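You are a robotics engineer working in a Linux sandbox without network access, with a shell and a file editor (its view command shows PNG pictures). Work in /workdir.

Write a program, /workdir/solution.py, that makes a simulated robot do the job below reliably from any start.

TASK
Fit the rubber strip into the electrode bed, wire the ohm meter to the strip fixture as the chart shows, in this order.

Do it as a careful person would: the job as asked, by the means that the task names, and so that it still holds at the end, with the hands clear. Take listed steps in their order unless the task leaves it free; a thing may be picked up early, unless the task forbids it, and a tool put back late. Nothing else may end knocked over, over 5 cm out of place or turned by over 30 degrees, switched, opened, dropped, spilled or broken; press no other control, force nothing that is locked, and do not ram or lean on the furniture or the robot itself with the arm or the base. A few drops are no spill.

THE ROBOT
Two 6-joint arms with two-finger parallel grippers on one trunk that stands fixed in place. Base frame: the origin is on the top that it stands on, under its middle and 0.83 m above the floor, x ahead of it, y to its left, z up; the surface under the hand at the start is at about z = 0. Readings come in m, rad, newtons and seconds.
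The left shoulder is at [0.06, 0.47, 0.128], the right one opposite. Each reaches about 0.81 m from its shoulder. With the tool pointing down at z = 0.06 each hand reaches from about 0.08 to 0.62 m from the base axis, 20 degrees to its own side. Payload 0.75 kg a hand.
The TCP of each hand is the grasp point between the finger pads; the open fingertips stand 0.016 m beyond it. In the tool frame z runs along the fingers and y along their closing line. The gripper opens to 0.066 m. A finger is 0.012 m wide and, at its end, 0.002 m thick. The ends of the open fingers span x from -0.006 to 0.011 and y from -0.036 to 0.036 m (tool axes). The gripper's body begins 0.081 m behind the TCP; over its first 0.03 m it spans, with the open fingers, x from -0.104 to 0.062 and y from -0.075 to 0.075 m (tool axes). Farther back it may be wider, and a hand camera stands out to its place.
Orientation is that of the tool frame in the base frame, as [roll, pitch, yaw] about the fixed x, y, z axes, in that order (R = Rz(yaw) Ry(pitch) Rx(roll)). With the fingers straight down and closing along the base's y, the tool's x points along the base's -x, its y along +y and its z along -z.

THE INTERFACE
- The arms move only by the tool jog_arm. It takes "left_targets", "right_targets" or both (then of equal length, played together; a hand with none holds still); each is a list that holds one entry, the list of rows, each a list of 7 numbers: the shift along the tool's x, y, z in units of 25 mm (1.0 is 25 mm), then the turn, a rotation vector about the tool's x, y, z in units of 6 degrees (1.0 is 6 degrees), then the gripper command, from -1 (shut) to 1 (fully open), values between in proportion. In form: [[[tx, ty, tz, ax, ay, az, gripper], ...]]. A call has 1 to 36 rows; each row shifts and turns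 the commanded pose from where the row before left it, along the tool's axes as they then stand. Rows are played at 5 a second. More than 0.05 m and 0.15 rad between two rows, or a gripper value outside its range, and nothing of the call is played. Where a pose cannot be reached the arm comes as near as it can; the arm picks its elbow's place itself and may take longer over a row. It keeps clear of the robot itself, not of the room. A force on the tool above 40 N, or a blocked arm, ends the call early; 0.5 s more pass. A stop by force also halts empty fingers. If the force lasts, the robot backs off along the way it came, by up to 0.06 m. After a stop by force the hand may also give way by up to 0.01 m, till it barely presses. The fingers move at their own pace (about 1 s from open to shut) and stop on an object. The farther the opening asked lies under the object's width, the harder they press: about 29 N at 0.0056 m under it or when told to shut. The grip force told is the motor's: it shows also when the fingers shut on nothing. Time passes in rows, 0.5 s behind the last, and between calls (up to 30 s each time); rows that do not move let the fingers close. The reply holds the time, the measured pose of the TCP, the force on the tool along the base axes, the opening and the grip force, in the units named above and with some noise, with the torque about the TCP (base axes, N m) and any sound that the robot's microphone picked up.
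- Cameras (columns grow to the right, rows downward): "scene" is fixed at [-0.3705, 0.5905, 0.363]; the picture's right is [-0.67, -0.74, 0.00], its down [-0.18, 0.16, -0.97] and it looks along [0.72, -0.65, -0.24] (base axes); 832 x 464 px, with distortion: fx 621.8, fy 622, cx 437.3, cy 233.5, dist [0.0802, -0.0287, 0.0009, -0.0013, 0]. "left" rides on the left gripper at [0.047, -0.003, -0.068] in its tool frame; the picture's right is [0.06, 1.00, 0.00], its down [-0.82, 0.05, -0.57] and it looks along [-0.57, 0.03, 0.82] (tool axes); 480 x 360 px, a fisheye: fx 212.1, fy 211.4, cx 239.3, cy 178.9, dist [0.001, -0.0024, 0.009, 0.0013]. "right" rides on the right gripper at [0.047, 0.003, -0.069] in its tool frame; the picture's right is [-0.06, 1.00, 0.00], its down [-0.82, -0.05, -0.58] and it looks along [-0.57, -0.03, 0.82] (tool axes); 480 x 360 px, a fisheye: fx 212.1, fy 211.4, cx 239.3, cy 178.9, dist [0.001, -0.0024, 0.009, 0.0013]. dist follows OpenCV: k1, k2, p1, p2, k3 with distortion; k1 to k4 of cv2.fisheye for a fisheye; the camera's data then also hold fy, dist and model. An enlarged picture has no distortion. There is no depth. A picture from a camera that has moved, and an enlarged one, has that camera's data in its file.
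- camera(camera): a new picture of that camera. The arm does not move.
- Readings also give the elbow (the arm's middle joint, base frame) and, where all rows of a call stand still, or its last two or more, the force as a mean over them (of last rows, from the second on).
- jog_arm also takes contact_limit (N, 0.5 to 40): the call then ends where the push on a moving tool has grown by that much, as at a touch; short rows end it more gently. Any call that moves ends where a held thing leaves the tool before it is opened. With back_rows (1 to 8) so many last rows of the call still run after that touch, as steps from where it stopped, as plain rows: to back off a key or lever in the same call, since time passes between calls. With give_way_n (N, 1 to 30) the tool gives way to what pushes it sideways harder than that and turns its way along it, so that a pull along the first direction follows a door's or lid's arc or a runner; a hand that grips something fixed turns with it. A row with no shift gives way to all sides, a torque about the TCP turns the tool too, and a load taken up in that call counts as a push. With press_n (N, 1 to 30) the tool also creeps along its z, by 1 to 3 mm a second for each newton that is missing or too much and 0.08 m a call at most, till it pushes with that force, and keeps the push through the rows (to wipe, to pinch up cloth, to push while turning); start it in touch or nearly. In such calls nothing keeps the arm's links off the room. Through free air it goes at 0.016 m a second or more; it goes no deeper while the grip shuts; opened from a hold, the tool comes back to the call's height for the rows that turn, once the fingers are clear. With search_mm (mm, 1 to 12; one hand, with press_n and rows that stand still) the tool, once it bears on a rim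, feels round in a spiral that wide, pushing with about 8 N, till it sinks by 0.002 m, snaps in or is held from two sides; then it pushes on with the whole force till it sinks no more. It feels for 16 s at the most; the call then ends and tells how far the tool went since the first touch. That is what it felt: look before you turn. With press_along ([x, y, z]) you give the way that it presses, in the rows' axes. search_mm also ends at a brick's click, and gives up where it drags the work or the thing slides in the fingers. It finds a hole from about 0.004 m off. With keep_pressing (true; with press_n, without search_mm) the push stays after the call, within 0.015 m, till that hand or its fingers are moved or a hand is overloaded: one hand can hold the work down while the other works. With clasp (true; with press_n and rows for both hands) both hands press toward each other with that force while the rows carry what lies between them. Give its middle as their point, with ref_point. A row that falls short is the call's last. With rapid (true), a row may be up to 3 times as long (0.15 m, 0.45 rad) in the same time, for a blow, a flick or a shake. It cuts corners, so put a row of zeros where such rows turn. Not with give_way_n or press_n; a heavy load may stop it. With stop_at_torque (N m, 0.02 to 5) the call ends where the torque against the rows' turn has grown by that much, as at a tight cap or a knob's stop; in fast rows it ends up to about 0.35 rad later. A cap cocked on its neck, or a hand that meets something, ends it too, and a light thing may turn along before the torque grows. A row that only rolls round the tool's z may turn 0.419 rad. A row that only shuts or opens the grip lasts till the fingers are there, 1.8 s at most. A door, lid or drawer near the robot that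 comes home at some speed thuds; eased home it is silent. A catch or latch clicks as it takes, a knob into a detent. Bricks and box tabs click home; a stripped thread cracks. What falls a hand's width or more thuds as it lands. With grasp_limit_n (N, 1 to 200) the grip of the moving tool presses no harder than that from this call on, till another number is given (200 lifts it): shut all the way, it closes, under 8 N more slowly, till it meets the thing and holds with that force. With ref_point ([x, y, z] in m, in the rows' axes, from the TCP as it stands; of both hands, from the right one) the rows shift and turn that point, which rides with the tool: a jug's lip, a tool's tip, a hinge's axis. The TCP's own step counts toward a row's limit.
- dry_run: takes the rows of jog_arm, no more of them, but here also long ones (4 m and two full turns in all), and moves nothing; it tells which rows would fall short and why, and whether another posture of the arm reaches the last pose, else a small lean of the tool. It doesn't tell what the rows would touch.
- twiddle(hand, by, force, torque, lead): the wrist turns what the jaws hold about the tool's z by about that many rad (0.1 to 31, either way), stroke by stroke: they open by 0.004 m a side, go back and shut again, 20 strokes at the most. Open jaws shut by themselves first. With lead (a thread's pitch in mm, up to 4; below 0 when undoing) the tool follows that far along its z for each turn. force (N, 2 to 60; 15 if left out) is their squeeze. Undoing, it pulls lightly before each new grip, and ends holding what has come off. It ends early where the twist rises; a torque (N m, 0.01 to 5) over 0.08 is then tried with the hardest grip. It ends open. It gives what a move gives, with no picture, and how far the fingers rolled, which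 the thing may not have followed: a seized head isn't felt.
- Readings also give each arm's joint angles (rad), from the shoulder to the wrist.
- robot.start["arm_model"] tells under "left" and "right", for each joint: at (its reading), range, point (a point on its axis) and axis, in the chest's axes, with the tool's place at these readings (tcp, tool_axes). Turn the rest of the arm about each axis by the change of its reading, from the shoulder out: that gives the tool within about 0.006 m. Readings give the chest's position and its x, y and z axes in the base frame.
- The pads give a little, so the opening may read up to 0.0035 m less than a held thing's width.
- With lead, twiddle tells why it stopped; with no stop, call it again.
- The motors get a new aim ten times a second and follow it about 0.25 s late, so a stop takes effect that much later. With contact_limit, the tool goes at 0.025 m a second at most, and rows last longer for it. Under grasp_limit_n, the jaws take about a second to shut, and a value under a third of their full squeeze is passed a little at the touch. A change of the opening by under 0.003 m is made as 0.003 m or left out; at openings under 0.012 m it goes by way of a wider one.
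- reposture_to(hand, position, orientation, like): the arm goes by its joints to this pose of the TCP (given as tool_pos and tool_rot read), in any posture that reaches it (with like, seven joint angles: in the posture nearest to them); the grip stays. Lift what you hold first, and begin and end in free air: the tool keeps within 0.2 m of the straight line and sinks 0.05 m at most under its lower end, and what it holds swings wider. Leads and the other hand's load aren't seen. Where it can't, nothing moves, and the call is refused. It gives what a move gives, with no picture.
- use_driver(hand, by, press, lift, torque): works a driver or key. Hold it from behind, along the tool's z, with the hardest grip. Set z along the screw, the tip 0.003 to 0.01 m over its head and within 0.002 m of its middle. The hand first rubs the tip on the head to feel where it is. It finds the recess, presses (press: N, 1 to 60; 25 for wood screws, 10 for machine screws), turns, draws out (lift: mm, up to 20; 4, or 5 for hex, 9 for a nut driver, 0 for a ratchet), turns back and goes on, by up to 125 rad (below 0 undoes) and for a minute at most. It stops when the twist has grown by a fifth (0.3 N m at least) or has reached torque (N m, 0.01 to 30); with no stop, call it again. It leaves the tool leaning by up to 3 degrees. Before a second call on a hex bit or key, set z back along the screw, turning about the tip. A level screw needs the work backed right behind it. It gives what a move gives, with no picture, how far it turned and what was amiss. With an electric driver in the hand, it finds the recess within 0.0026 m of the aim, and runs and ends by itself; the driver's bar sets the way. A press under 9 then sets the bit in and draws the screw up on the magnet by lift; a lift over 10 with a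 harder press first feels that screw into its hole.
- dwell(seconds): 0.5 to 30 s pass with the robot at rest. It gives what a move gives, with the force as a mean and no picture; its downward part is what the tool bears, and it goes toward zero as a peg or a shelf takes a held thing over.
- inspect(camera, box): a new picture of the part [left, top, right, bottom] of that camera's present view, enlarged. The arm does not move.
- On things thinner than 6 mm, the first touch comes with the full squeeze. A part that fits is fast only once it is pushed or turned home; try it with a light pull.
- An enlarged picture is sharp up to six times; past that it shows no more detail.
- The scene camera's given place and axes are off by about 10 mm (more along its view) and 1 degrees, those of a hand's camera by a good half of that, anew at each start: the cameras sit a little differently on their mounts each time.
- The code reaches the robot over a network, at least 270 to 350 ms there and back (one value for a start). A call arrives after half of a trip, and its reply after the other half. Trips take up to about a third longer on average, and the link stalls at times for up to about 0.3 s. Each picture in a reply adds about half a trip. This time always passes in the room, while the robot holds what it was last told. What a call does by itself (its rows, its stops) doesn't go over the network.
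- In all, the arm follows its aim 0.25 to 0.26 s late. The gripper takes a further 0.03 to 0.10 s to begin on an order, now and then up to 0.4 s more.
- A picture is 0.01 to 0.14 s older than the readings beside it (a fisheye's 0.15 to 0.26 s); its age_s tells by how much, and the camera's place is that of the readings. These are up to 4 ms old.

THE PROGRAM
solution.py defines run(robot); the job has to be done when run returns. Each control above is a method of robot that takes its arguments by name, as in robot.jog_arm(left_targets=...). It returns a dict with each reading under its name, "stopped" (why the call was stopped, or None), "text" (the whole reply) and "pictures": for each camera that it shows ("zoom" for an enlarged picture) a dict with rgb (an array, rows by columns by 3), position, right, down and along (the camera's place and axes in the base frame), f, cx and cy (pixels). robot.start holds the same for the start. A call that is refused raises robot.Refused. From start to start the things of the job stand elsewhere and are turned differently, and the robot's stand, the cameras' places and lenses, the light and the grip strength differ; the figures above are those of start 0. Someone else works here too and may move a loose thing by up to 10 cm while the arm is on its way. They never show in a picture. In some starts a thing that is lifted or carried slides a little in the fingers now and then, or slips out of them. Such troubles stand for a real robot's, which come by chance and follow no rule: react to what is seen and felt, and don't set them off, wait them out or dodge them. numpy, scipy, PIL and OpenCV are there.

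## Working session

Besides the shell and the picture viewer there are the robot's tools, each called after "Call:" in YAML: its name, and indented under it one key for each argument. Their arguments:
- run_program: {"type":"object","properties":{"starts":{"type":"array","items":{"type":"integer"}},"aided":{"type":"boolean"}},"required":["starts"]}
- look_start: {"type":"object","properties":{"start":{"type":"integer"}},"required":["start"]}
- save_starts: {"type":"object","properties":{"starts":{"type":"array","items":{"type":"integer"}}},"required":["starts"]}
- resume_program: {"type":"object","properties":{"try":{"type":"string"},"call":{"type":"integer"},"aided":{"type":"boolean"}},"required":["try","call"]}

Start 0 reads:
clock: 0.0
left_tool_pos: [0.318, 0.1534, 0.2521]
left_tool_rot: [3.133, -0.007, 3.138]
left_contact_force: [0.1, -0.4, 0.1]
left_wrist_torque: [0.0, -0.03, -0.05]
left_opening: 0.066
left_grasp_force: 0.1
left_joint angles: [0.887, 0.183, 0.0, 1.255, 0.0, 1.716, 0.883]
left_elbow: [0.1321, 0.3819, 0.412]
right_tool_pos: [0.3349, -0.1112, 0.2509]
right_tool_rot: [-3.128, -0.008, -3.138]
right_contact_force: [-0.1, -0.3, 0.4]
right_wrist_torque: [0.01, -0.01, 0.0]
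right_opening: 0.066
right_grasp_force: 0.0
right_joint angles: [0.918, 0.361, 0.0, 0.997, -0.002, 1.799, 0.913]
right_elbow: [0.1583, -0.3409, 0.3881]
chest position: [-0.0001, 0.0002, 0.1279]
chest axes: [[1.0, -0.0002, 0.0], [0.0002, 1.0, 0.0], [0.0, 0.0, 1.0]]
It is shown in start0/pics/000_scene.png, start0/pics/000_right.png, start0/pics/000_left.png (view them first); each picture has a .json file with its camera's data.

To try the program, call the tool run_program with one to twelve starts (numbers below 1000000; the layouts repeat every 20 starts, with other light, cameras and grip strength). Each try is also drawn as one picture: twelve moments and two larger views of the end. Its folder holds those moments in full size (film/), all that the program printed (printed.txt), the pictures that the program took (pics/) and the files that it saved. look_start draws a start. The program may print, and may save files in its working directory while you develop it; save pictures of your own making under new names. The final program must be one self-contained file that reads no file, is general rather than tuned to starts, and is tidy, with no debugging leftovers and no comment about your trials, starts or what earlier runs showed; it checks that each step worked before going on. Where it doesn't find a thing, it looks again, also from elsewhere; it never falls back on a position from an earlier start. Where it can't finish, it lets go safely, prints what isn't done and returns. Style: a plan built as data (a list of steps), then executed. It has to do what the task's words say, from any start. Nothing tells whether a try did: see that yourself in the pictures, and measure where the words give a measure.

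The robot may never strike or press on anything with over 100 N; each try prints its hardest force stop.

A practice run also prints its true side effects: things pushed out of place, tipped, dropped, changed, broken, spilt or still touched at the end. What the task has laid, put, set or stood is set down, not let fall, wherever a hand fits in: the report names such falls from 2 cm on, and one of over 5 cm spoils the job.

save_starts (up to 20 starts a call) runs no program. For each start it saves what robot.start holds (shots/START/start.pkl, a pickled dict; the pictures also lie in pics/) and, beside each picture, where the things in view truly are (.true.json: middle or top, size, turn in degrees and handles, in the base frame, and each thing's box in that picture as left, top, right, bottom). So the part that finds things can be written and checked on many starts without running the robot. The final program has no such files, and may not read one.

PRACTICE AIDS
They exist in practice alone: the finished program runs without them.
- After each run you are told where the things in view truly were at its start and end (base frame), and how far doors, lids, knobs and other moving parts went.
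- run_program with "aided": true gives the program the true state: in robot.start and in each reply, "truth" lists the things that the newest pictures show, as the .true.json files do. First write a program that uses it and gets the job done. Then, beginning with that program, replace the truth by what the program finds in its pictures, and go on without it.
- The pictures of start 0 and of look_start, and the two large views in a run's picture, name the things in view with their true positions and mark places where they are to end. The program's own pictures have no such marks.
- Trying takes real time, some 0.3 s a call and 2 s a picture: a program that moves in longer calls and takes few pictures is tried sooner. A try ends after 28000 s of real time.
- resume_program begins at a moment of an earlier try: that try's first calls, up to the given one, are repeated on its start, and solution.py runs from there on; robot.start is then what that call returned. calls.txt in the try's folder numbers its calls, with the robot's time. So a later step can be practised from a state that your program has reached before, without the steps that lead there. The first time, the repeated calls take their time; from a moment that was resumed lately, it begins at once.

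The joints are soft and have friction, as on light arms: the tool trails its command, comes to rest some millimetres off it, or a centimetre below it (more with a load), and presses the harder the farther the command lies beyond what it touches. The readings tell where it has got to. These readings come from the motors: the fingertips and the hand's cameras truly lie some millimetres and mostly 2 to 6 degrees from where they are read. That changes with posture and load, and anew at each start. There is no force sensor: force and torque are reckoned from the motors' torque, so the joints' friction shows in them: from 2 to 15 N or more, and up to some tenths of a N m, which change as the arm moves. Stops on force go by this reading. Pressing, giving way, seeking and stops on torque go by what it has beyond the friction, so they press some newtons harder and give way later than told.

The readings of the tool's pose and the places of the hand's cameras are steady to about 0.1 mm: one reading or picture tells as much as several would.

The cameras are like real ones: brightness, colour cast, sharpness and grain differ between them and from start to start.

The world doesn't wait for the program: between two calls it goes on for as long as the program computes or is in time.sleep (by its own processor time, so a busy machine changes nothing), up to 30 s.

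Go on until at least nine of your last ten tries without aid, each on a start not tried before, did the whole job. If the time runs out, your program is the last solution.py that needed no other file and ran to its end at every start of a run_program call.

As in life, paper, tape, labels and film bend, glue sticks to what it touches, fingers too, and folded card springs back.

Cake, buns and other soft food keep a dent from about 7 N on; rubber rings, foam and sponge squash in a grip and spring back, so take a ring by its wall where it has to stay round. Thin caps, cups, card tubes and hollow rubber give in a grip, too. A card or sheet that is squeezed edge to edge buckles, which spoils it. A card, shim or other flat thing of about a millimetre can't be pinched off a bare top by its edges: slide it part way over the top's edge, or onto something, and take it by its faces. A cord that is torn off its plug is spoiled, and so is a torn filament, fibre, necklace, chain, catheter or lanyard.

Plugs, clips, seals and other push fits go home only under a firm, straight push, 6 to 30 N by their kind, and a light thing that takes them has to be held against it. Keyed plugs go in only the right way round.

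```bash
cd /workdir; ls -laR . | head -50; cat start0/pics/*.json
```

```text
.:
total 16
drwxr-xr-x  4 agent agent 4096 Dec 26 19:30 .
drwxr-xr-x 22 root  root  4096 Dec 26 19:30 ..
drwxr-xr-x  2 agent agent 4096 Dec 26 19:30 pics
drwxr-xr-x  3 agent agent 4096 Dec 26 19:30 start0

./pics:
total 8
drwxr-xr-x 2 agent agent 4096 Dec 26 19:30 .
drwxr-xr-x 4 agent agent 4096 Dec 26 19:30 ..

./start0:
total 12
drwxr-xr-x 3 agent agent 4096 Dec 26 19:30 .
drwxr-xr-x 4 agent agent 4096 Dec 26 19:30 ..
drwxr-xr-x 2 agent agent 4096 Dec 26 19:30 pics

./start0/pics:
total 1148
drwxr-xr-x 2 agent agent   4096 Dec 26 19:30 .
drwxr-xr-x 3 agent agent   4096 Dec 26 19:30 ..
-rw-r--r-- 1 agent agent    267 Jan  1  1970 000_left.json
-rw-r--r-- 1 agent agent 279664 Jan  1  1970 000_left.png
-rw-r--r-- 1 agent agent    271 Jan  1  1970 000_right.json
-rw-r--r-- 1 agent agent 240757 Jan  1  1970 000_right.png
-rw-r--r-- 1 agent agent    276 Jan  1  1970 000_scene.json
-rw-r--r-- 1 agent agent 627528 Jan  1  1970 000_scene.png
{"position": [0.2713, 0.15, 0.3211], "right": [-0.0566, 0.9984, 0.0098], "down": [0.8206, 0.041, 0.57], "along": [0.5686, 0.0403, -0.8217], "f": 212.1, "cx": 239.3, "cy": 178.9, "fy": 211.4, "dist": [0.001, -0.0024, 0.009, 0.0013], "model": "fisheye", "age_s": 0.234}{"position": [0.2888, -0.1076, 0.32], "right": [0.0551, 0.9984, -0.0136], "down": [0.8212, -0.0376, 0.5693], "along": [0.5679, -0.0425, -0.822], "f": 212.1, "cx": 239.3, "cy": 178.9, "fy": 211.4, "dist": [0.001, -0.0024, 0.009, 0.0013], "model": "fisheye", "age_s": 0.19}{"position": [-0.3705, 0.5905, 0.363], "right": [-0.6728, -0.7398, 0.0], "down": [-0.177, 0.161, -0.9709], "along": [0.7183, -0.6532, -0.2393], "f": 621.8, "cx": 437.3, "cy": 233.5, "fy": 622.0, "dist": [0.0802, -0.0287, 0.0009, -0.0013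, 0], "model": "radial", "age_s": 0.104}
```

View /workdir/start0/pics/000_scene.png

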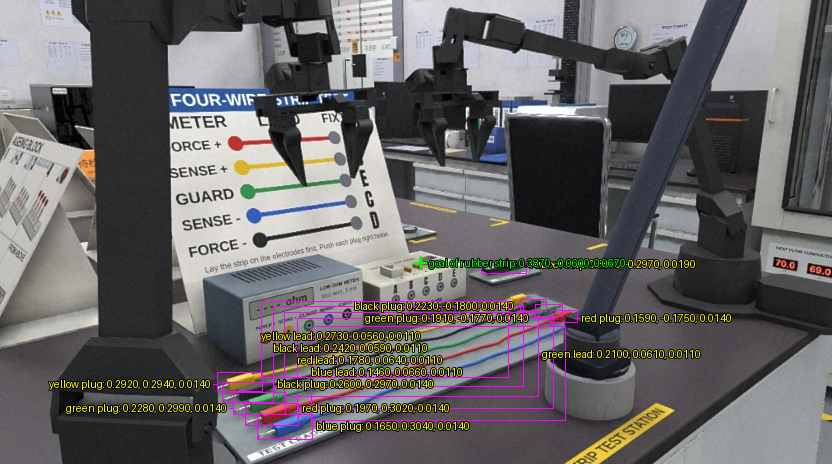

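View /workdir/start0/pics/000_left.png

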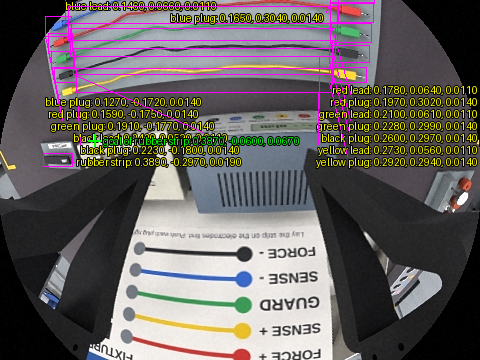

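View /workdir/start0/pics/000_right.png

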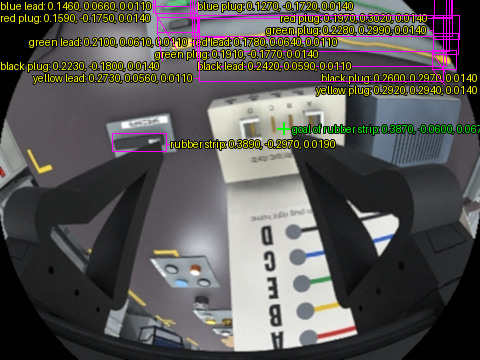

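Call:
save_starts:
  starts: [0,1,2,3,4,5,6,7,8,9,10,11,12,13,14,15,16,17,18,19]

```text
shots/0: start.pkl, pics/000_scene.true.json, pics/000_right.true.json, pics/000_left.true.json
shots/1: start.pkl, pics/000_scene.true.json, pics/000_right.true.json, pics/000_left.true.json
shots/2: start.pkl, pics/000_scene.true.json, pics/000_right.true.json, pics/000_left.true.json
shots/3: start.pkl, pics/000_scene.true.json, pics/000_right.true.json, pics/000_left.true.json
shots/4: start.pkl, pics/000_scene.true.json, pics/000_right.true.json, pics/000_left.true.json
shots/5: start.pkl, pics/000_scene.true.json, pics/000_right.true.json, pics/000_left.true.json
shots/6: start.pkl, pics/000_scene.true.json, pics/000_right.true.json, pics/000_left.true.json
shots/7: start.pkl, pics/000_scene.true.json, pics/000_right.true.json, pics/000_left.true.json
shots/8: start.pkl, pics/000_scene.true.json, pics/000_right.true.json, pics/000_left.true.json
shots/9: start.pkl, pics/000_scene.true.json, pics/000_right.true.json, pics/000_left.true.json
shots/10: start.pkl, pics/000_scene.true.json, pics/000_right.true.json, pics/000_left.true.json
shots/11: start.pkl, pics/000_scene.true.json, pics/000_right.true.json, pics/000_left.true.json
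shots/12: start.pkl, pics/000_scene.true.json, pics/000_right.true.json, pics/000_left.true.json
shots/13: start.pkl, pics/000_scene.true.json, pics/000_right.true.json, pics/000_left.true.json
shots/14: start.pkl, pics/000_scene.true.json, pics/000_right.true.json, pics/000_left.true.json
shots/15: start.pkl, pics/000_scene.true.json, pics/000_right.true.json, pics/000_left.true.json
shots/16: start.pkl, pics/000_scene.true.json, pics/000_right.true.json, pics/000_left.true.json
shots/17: start.pkl, pics/000_scene.true.json, pics/000_right.true.json, pics/000_left.true.json
shots/18: start.pkl, pics/000_scene.true.json, pics/000_right.true.json, pics/000_left.true.json
shots/19: start.pkl, pics/000_scene.true.json, pics/000_right.true.json, pics/000_left.true.json
```

```bash
cd /workdir; ls -R shots | head -40; nproc; free -g; python3 -c "import cv2, numpy, scipy, sys; print(cv2.__version__, numpy.__version__, scipy.__version__, sys.version)"; pip list 2>/dev/null
```

```text
shots:
0
1
10
11
12
13
14
15
16
17
18
19
2
3
4
5
6
7
8
9

shots/0:
pics
start.pkl

shots/0/pics:
000_left.json
000_left.png
000_left.true.json
000_right.json
000_right.png
000_right.true.json
000_scene.json
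000_scene.png
000_scene.true.json

shots/1:
pics
start.pkl
2
               total        used        free      shared  buff/cache   available
Mem:               3           0           3           0           0           3
Swap:              0           0           0
4.12.0 2.3.5 1.16.1 3.13.15 (main, Aug  5 2026, 12:25:43) [GCC 15.3.0]
```

```bash
cd /workdir; cat shots/0/pics/000_scene.true.json; echo; cat shots/0/pics/000_right.true.json; echo; python3 -c "
import pickle
s=pickle.load(open('shots/0/start.pkl','rb'))
for k,v in s.items():
    if k!='pictures': print(k,':',v)
for k,v in s['pictures'].items():
    print(k,{a:(b if a!='rgb' else b.shape) for a,b in v.items()})
"
```

```text
{"time_s": 0.0, "things": [{"name": "rubber strip", "centre": [0.389, -0.297, 0.019], "size": [0.1, 0.02, 0.006], "yaw": -96.0, "tilt": 0, "foot_top_z": [0.016, 0.022], "box": [481, 260, 526, 273]}, {"name": "electrode bed", "top": [0.387, -0.06, 0.067], "size": [0.102, 0.022], "yaw": -90.0}, {"name": "blue lead", "centre": [0.146, 0.066, 0.011], "corners": [[0.162, 0.278, 0.014], [0.162, 0.278, 0.014], [0.129, -0.145, 0.014], [0.129, -0.145, 0.014]], "top_z": 0.014, "box": [311, 326, 565, 420]}, {"name": "blue plug", "centre": [0.165, 0.304, 0.014], "size": [0.012, 0.012, 0.058], "yaw": -5.0, "tilt": 90, "foot_top_z": [0.008, 0.02], "box": [257, 414, 312, 439]}, {"name": "blue plug", "centre": [0.127, -0.172, 0.014], "size": [0.012, 0.012, 0.058], "yaw": -5.0, "tilt": 90, "foot_top_z": [0.008, 0.02]}, {"name": "red lead", "centre": [0.178, 0.064, 0.011], "corners": [[0.194, 0.275, 0.014], [0.194, 0.275, 0.014], [0.161, -0.148, 0.014], [0.161, -0.148, 0.014]], "top_z": 0.014, "box": [297, 318, 553, 408]}, {"name": "red plug", "centre": [0.197, 0.302, 0.014], "size": [0.012, 0.012, 0.058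], "yaw": -5.0, "tilt": 90, "foot_top_z": [0.008, 0.02], "box": [245, 403, 298, 425]}, {"name": "red plug", "centre": [0.159, -0.175, 0.014], "size": [0.012, 0.012, 0.058], "yaw": -5.0, "tilt": 90, "foot_top_z": [0.008, 0.02], "box": [550, 310, 577, 322]}, {"name": "green lead", "centre": [0.21, 0.061, 0.011], "corners": [[0.226, 0.272, 0.014], [0.226, 0.272, 0.014], [0.193, -0.15, 0.014], [0.193, -0.15, 0.014]], "top_z": 0.014, "box": [284, 312, 538, 396]}, {"name": "green plug", "centre": [0.228, 0.299, 0.014], "size": [0.012, 0.012, 0.058], "yaw": -5.0, "tilt": 90, "foot_top_z": [0.008, 0.02], "box": [233, 392, 285, 414]}, {"name": "green plug", "centre": [0.191, -0.177, 0.014], "size": [0.012, 0.012, 0.058], "yaw": -5.0, "tilt": 90, "foot_top_z": [0.008, 0.02], "box": [535, 304, 562, 316]}, {"name": "black lead", "centre": [0.242, 0.059, 0.011], "corners": [[0.258, 0.27, 0.014], [0.258, 0.27, 0.014], [0.225, -0.153, 0.014], [0.225, -0.153, 0.014]], "top_z": 0.014, "box": [273, 306, 523, 386]}, {"name": "black plug", "centre": [0.26, 0.297, 0.014], "size": [0.012, 0.012, 0.058], "yaw": -5.0, "tilt": 90, "foot_top_z": [0.008, 0.02], "box": [222, 382, 273, 402]}, {"name": "black plug", "centre": [0.223, -0.18, 0.014], "size": [0.012, 0.012, 0.058], "yaw": -5.0, "tilt": 90, "foot_top_z": [0.008, 0.02], "box": [520, 299, 546, 311]}, {"name": "yellow lead", "centre": [0.273, 0.056, 0.011], "corners": [[0.29, 0.267, 0.014], [0.29, 0.267, 0.014], [0.257, -0.155, 0.014], [0.257, -0.155, 0.014]], "top_z": 0.014, "box": [261, 301, 508, 377]}, {"name": "yellow plug", "centre": [0.292, 0.294, 0.014], "size": [0.012, 0.012, 0.058], "yaw": -5.0, "tilt": 90, "foot_top_z": [0.008, 0.02], "box": [217, 372, 262, 391]}]}
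{"time_s": 0.0, "things": [{"name": "rubber strip", "centre": [0.389, -0.297, 0.019], "size": [0.1, 0.02, 0.006], "yaw": -96.0, "tilt": 0, "foot_top_z": [0.016, 0.022], "box": [112, 133, 166, 151]}, {"name": "electrode bed", "top": [0.387, -0.06, 0.067], "size": [0.102, 0.022], "yaw": -90.0}, {"name": "blue lead", "centre": [0.146, 0.066, 0.011], "corners": [[0.162, 0.278, 0.014], [0.162, 0.278, 0.014], [0.129, -0.145, 0.014], [0.129, -0.145, 0.014]], "top_z": 0.014, "box": [190, -61, 451, 18]}, {"name": "blue plug", "centre": [0.165, 0.304, 0.014], "size": [0.012, 0.012, 0.058], "yaw": -5.0, "tilt": 90, "foot_top_z": [0.008, 0.02]}, {"name": "blue plug", "centre": [0.127, -0.172, 0.014], "size": [0.012, 0.012, 0.058], "yaw": -5.0, "tilt": 90, "foot_top_z": [0.008, 0.02], "box": [151, -42, 193, -24]}, {"name": "red lead", "centre": [0.178, 0.064, 0.011], "corners": [[0.194, 0.275, 0.014], [0.194, 0.275, 0.014], [0.161, -0.148, 0.014], [0.161, -0.148, 0.014]], "top_z": 0.014, "box": [192, -43, 452, 36]}, {"name": "red plug", "centre": [0.197, 0.302, 0.014], "size": [0.012, 0.012, 0.058], "yaw": -5.0, "tilt": 90, "foot_top_z": [0.008, 0.02], "box": [434, -1, 451, 17]}, {"name": "red plug", "centre": [0.159, -0.175, 0.014], "size": [0.012, 0.012, 0.058], "yaw": -5.0, "tilt": 90, "foot_top_z": [0.008, 0.02], "box": [153, -23, 194, -6]}, {"name": "green lead", "centre": [0.21, 0.061, 0.011], "corners": [[0.226, 0.272, 0.014], [0.226, 0.272, 0.014], [0.193, -0.15, 0.014], [0.193, -0.15, 0.014]], "top_z": 0.014, "box": [194, -24, 449, 51]}, {"name": "green plug", "centre": [0.228, 0.299, 0.014], "size": [0.012, 0.012, 0.058], "yaw": -5.0, "tilt": 90, "foot_top_z": [0.008, 0.02], "box": [433, 15, 459, 39]}, {"name": "green plug", "centre": [0.191, -0.177, 0.014], "size": [0.012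, 0.012, 0.058], "yaw": -5.0, "tilt": 90, "foot_top_z": [0.008, 0.02], "box": [155, -4, 197, 13]}, {"name": "black lead", "centre": [0.242, 0.059, 0.011], "corners": [[0.258, 0.27, 0.014], [0.258, 0.27, 0.014], [0.225, -0.153, 0.014], [0.225, -0.153, 0.014]], "top_z": 0.014, "box": [197, -5, 446, 66]}, {"name": "black plug", "centre": [0.26, 0.297, 0.014], "size": [0.012, 0.012, 0.058], "yaw": -5.0, "tilt": 90, "foot_top_z": [0.008, 0.02], "box": [433, 33, 458, 54]}, {"name": "black plug", "centre": [0.223, -0.18, 0.014], "size": [0.012, 0.012, 0.058], "yaw": -5.0, "tilt": 90, "foot_top_z": [0.008, 0.02], "box": [157, 17, 198, 32]}, {"name": "yellow lead", "centre": [0.273, 0.056, 0.011], "corners": [[0.29, 0.267, 0.014], [0.29, 0.267, 0.014], [0.257, -0.155, 0.014], [0.257, -0.155, 0.014]], "top_z": 0.014, "box": [199, 15, 443, 81]}, {"name": "yellow plug", "centre": [0.292, 0.294, 0.014], "size": [0.012, 0.012, 0.058], "yaw": -5.0, "tilt": 90, "foot_top_z": [0.008, 0.02], "box": [432, 50, 456, 69]}]}
stopped : None
text : clock: 0.0
left_tool_pos: [0.318, 0.1534, 0.2521]
left_tool_rot: [3.133, -0.007, 3.138]
left_contact_force: [0.1, -0.4, 0.1]
left_wrist_torque: [0.0, -0.03, -0.05]
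left_opening: 0.066
left_grasp_force: 0.1
left_joint angles: [0.887, 0.183, 0.0, 1.255, 0.0, 1.716, 0.883]
left_elbow: [0.1321, 0.3819, 0.412]
right_tool_pos: [0.3349, -0.1112, 0.2509]
right_tool_rot: [-3.128, -0.008, -3.138]
right_contact_force: [-0.1, -0.3, 0.4]
right_wrist_torque: [0.01, -0.01, 0.0]
right_opening: 0.066
right_grasp_force: 0.0
right_joint angles: [0.918, 0.361, 0.0, 0.997, -0.002, 1.799, 0.913]
right_elbow: [0.1583, -0.3409, 0.3881]
chest position: [-0.0001, 0.0002, 0.1279]
chest axes: [[1.0, -0.0002, 0.0], [0.0002, 1.0, 0.0], [0.0, 0.0, 1.0]]
clock : 0.0
left_tool_pos : [0.318, 0.1534, 0.2521]
left_tool_rot : [3.133, -0.007, 3.138]
left_contact_force : [0.1, -0.4, 0.1]
left_wrist_torque : [0.0, -0.03, -0.05]
left_opening : 0.066
left_grasp_force : 0.1
left_joint angles : [0.887, 0.183, 0.0, 1.255, 0.0, 1.716, 0.883]
left_elbow : [0.1321, 0.3819, 0.412]
right_tool_pos : [0.3349, -0.1112, 0.2509]
right_tool_rot : [-3.128, -0.008, -3.138]
right_contact_force : [-0.1, -0.3, 0.4]
right_wrist_torque : [0.01, -0.01, 0.0]
right_opening : 0.066
right_grasp_force : 0.0
right_joint angles : [0.918, 0.361, 0.0, 0.997, -0.002, 1.799, 0.913]
right_elbow : [0.1583, -0.3409, 0.3881]
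chest position : [-0.0001, 0.0002, 0.1279]
chest axes : [[1.0, -0.0002, 0.0], [0.0002, 1.0, 0.0], [0.0, 0.0, 1.0]]
arm_model : {'left': {'at': [0.8868, 0.18361, 0.0, 1.25472, 0.00035, 1.71566, 0.88279], 'range': [[-3.05433, 3.05433], [-1.81514, 1.22173], [0.0, 0.0], [0.03491, 3.10669], [-3.05433, 3.05433], [-1.8326, 2.19911], [-3.05433, 3.05433]], 'point': [[0.06, 0.47, -0.048], [0.06, 0.47, 0.0], [0.06, 0.47, 0.0], [0.1316, 0.3822, 0.2841], [0.2569, 0.2285, 0.3105], [0.3195, 0.1517, 0.3237], [0.3187, 0.1527, 0.219]], 'axis': [[0.0, 0.0, -1.0], [0.7751, 0.6319, 0.0], [0.0, 0.0, 0.0], [0.7751, 0.6319, 0.0], [-0.6264, 0.7683, -0.132], [0.7751, 0.6319, -0.0003], [0.0081, -0.0094, 0.9999]], 'slides': [False, False, False, False, False, False, False], 'tcp': [0.318, 0.1536, 0.124], 'tool_axes': [[-1.0, 0.0033, 0.0073], [0.0034, 1.0, 0.0094], [-0.0073, 0.0094, -0.9999]]}, 'right': {'at': [0.91787, 0.36198, 0.0, 0.99676, -0.00105, 1.79891, 0.91246], 'range': [[-3.05433, 3.05433], [-1.81514, 1.22173], [0.0, 0.0], [0.03491, 3.10669], [-3.05433, 3.05433], [-1.8326, 2.19911], [-3.05433, 3.05433]], 'point': [[0.06, -0.47, -0.048], [0.06, -0.47, 0.0], [0.06, -0.47, 0.0], [0.1584, -0.3414, 0.2595], [0.2772, -0.1861, 0.3016], [0.3366, -0.1085, 0.3227], [0.3356, -0.1098, 0.2179]], 'axis': [[0.0, 0.0, 1.0], [-0.7943, 0.6076, 0.0], [0.0, 0.0, 0.0], [-0.7943, 0.6076, 0.0], [0.594, 0.7765, 0.2105], [-0.7941, 0.6078, -0.0011], [-0.0089, -0.0133, -0.9999]], 'slides': [False, False, False, False, False, False, False], 'tcp': [0.3349, -0.1111, 0.1229], 'tool_axes': [[-1.0, -0.0042, 0.0081], [-0.0043, 0.9999, -0.0133], [-0.0081, -0.0133, -0.9999]]}}
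scene {'position': array([-0.3705,  0.5905,  0.363 ]), 'right': array([-0.6728, -0.7398,  0.    ]), 'down': array([-0.177 ,  0.161 , -0.9709]), 'along': array([ 0.7183, -0.6532, -0.2393]), 'f': 621.8, 'cx': 437.3, 'cy': 233.5, 'fy': 622.0, 'dist': array([ 0.0802, -0.0287,  0.0009, -0.0013,  0.    ]), 'model': 'radial', 'age_s': 0.104, 'rgb': (464, 832, 3)}
right {'position': array([ 0.2888, -0.1076,  0.32  ]), 'right': array([ 0.0551,  0.9984, -0.0136]), 'down': array([ 0.8212, -0.0376,  0.5693]), 'along': array([ 0.5679, -0.0425, -0.822 ]), 'f': 212.1, 'cx': 239.3, 'cy': 178.9, 'fy': 211.4, 'dist': array([ 0.001 , -0.0024,  0.009 ,  0.0013]), 'model': 'fisheye', 'age_s': 0.19, 'rgb': (360, 480, 3)}
left {'position': array([0.2713, 0.15  , 0.3211]), 'right': array([-0.0566,  0.9984,  0.0098]), 'down': array([0.8206, 0.041 , 0.57  ]), 'along': array([ 0.5686,  0.0403, -0.8217]), 'f': 212.1, 'cx': 239.3, 'cy': 178.9, 'fy': 211.4, 'dist': array([ 0.001 , -0.0024,  0.009 ,  0.0013]), 'model': 'fisheye', 'age_s': 0.234, 'rgb': (360, 480, 3)}
```

View /workdir/shots/0/pics/000_scene.png

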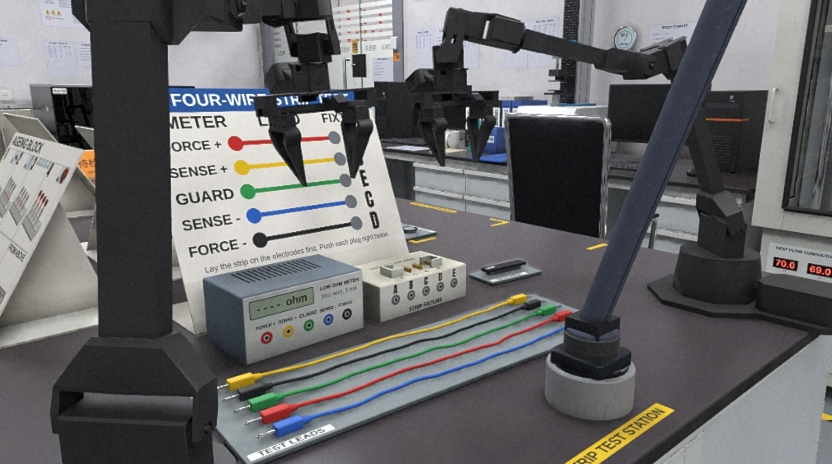

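```bash
cd /workdir; mkdir -p v; cat > mont.py <<'E'
import sys, cv2, numpy as np
def mont(files, out, cols, scale=1.0, rot=False):
    ims=[cv2.imread(f) if isinstance(f,str) else f for f in files]
    if rot: ims=[i[::-1,::-1].copy() for i in ims]
    ims=[cv2.resize(i,None,fx=scale,fy=scale,interpolation=cv2.INTER_AREA if scale<1 else cv2.INTER_CUBIC) for i in ims]
    h=max(i.shape[0] for i in ims); w=max(i.shape[1] for i in ims)
    rows=(len(ims)+cols-1)//cols
    M=np.zeros((rows*h,cols*w,3),np.uint8)
    for k,i in enumerate(ims):
        r,c=divmod(k,cols); M[r*h:r*h+i.shape[0],c*w:c*w+i.shape[1]]=i
        cv2.putText(M,str(k),(c*w+3,r*h+14),0,0.5,(0,255,255),1)
    cv2.imwrite(out,M)
if __name__=='__main__':
    mont(sys.argv[4:],sys.argv[1],int(sys.argv[2]),float(sys.argv[3]))
E
python3 mont.py v/a.png 2 1.0 shots/{1,2,3,4,5,6}/pics/000_scene.png; python3 mont.py v/b.png 2 1.0 shots/{7,8,9,10,11,12}/pics/000_scene.png;  python3 mont.py v/c.png 2 1.0 shots/{13,14,15,16,17,18,19}/pics/000_scene.png
```

```text
(no output)
```

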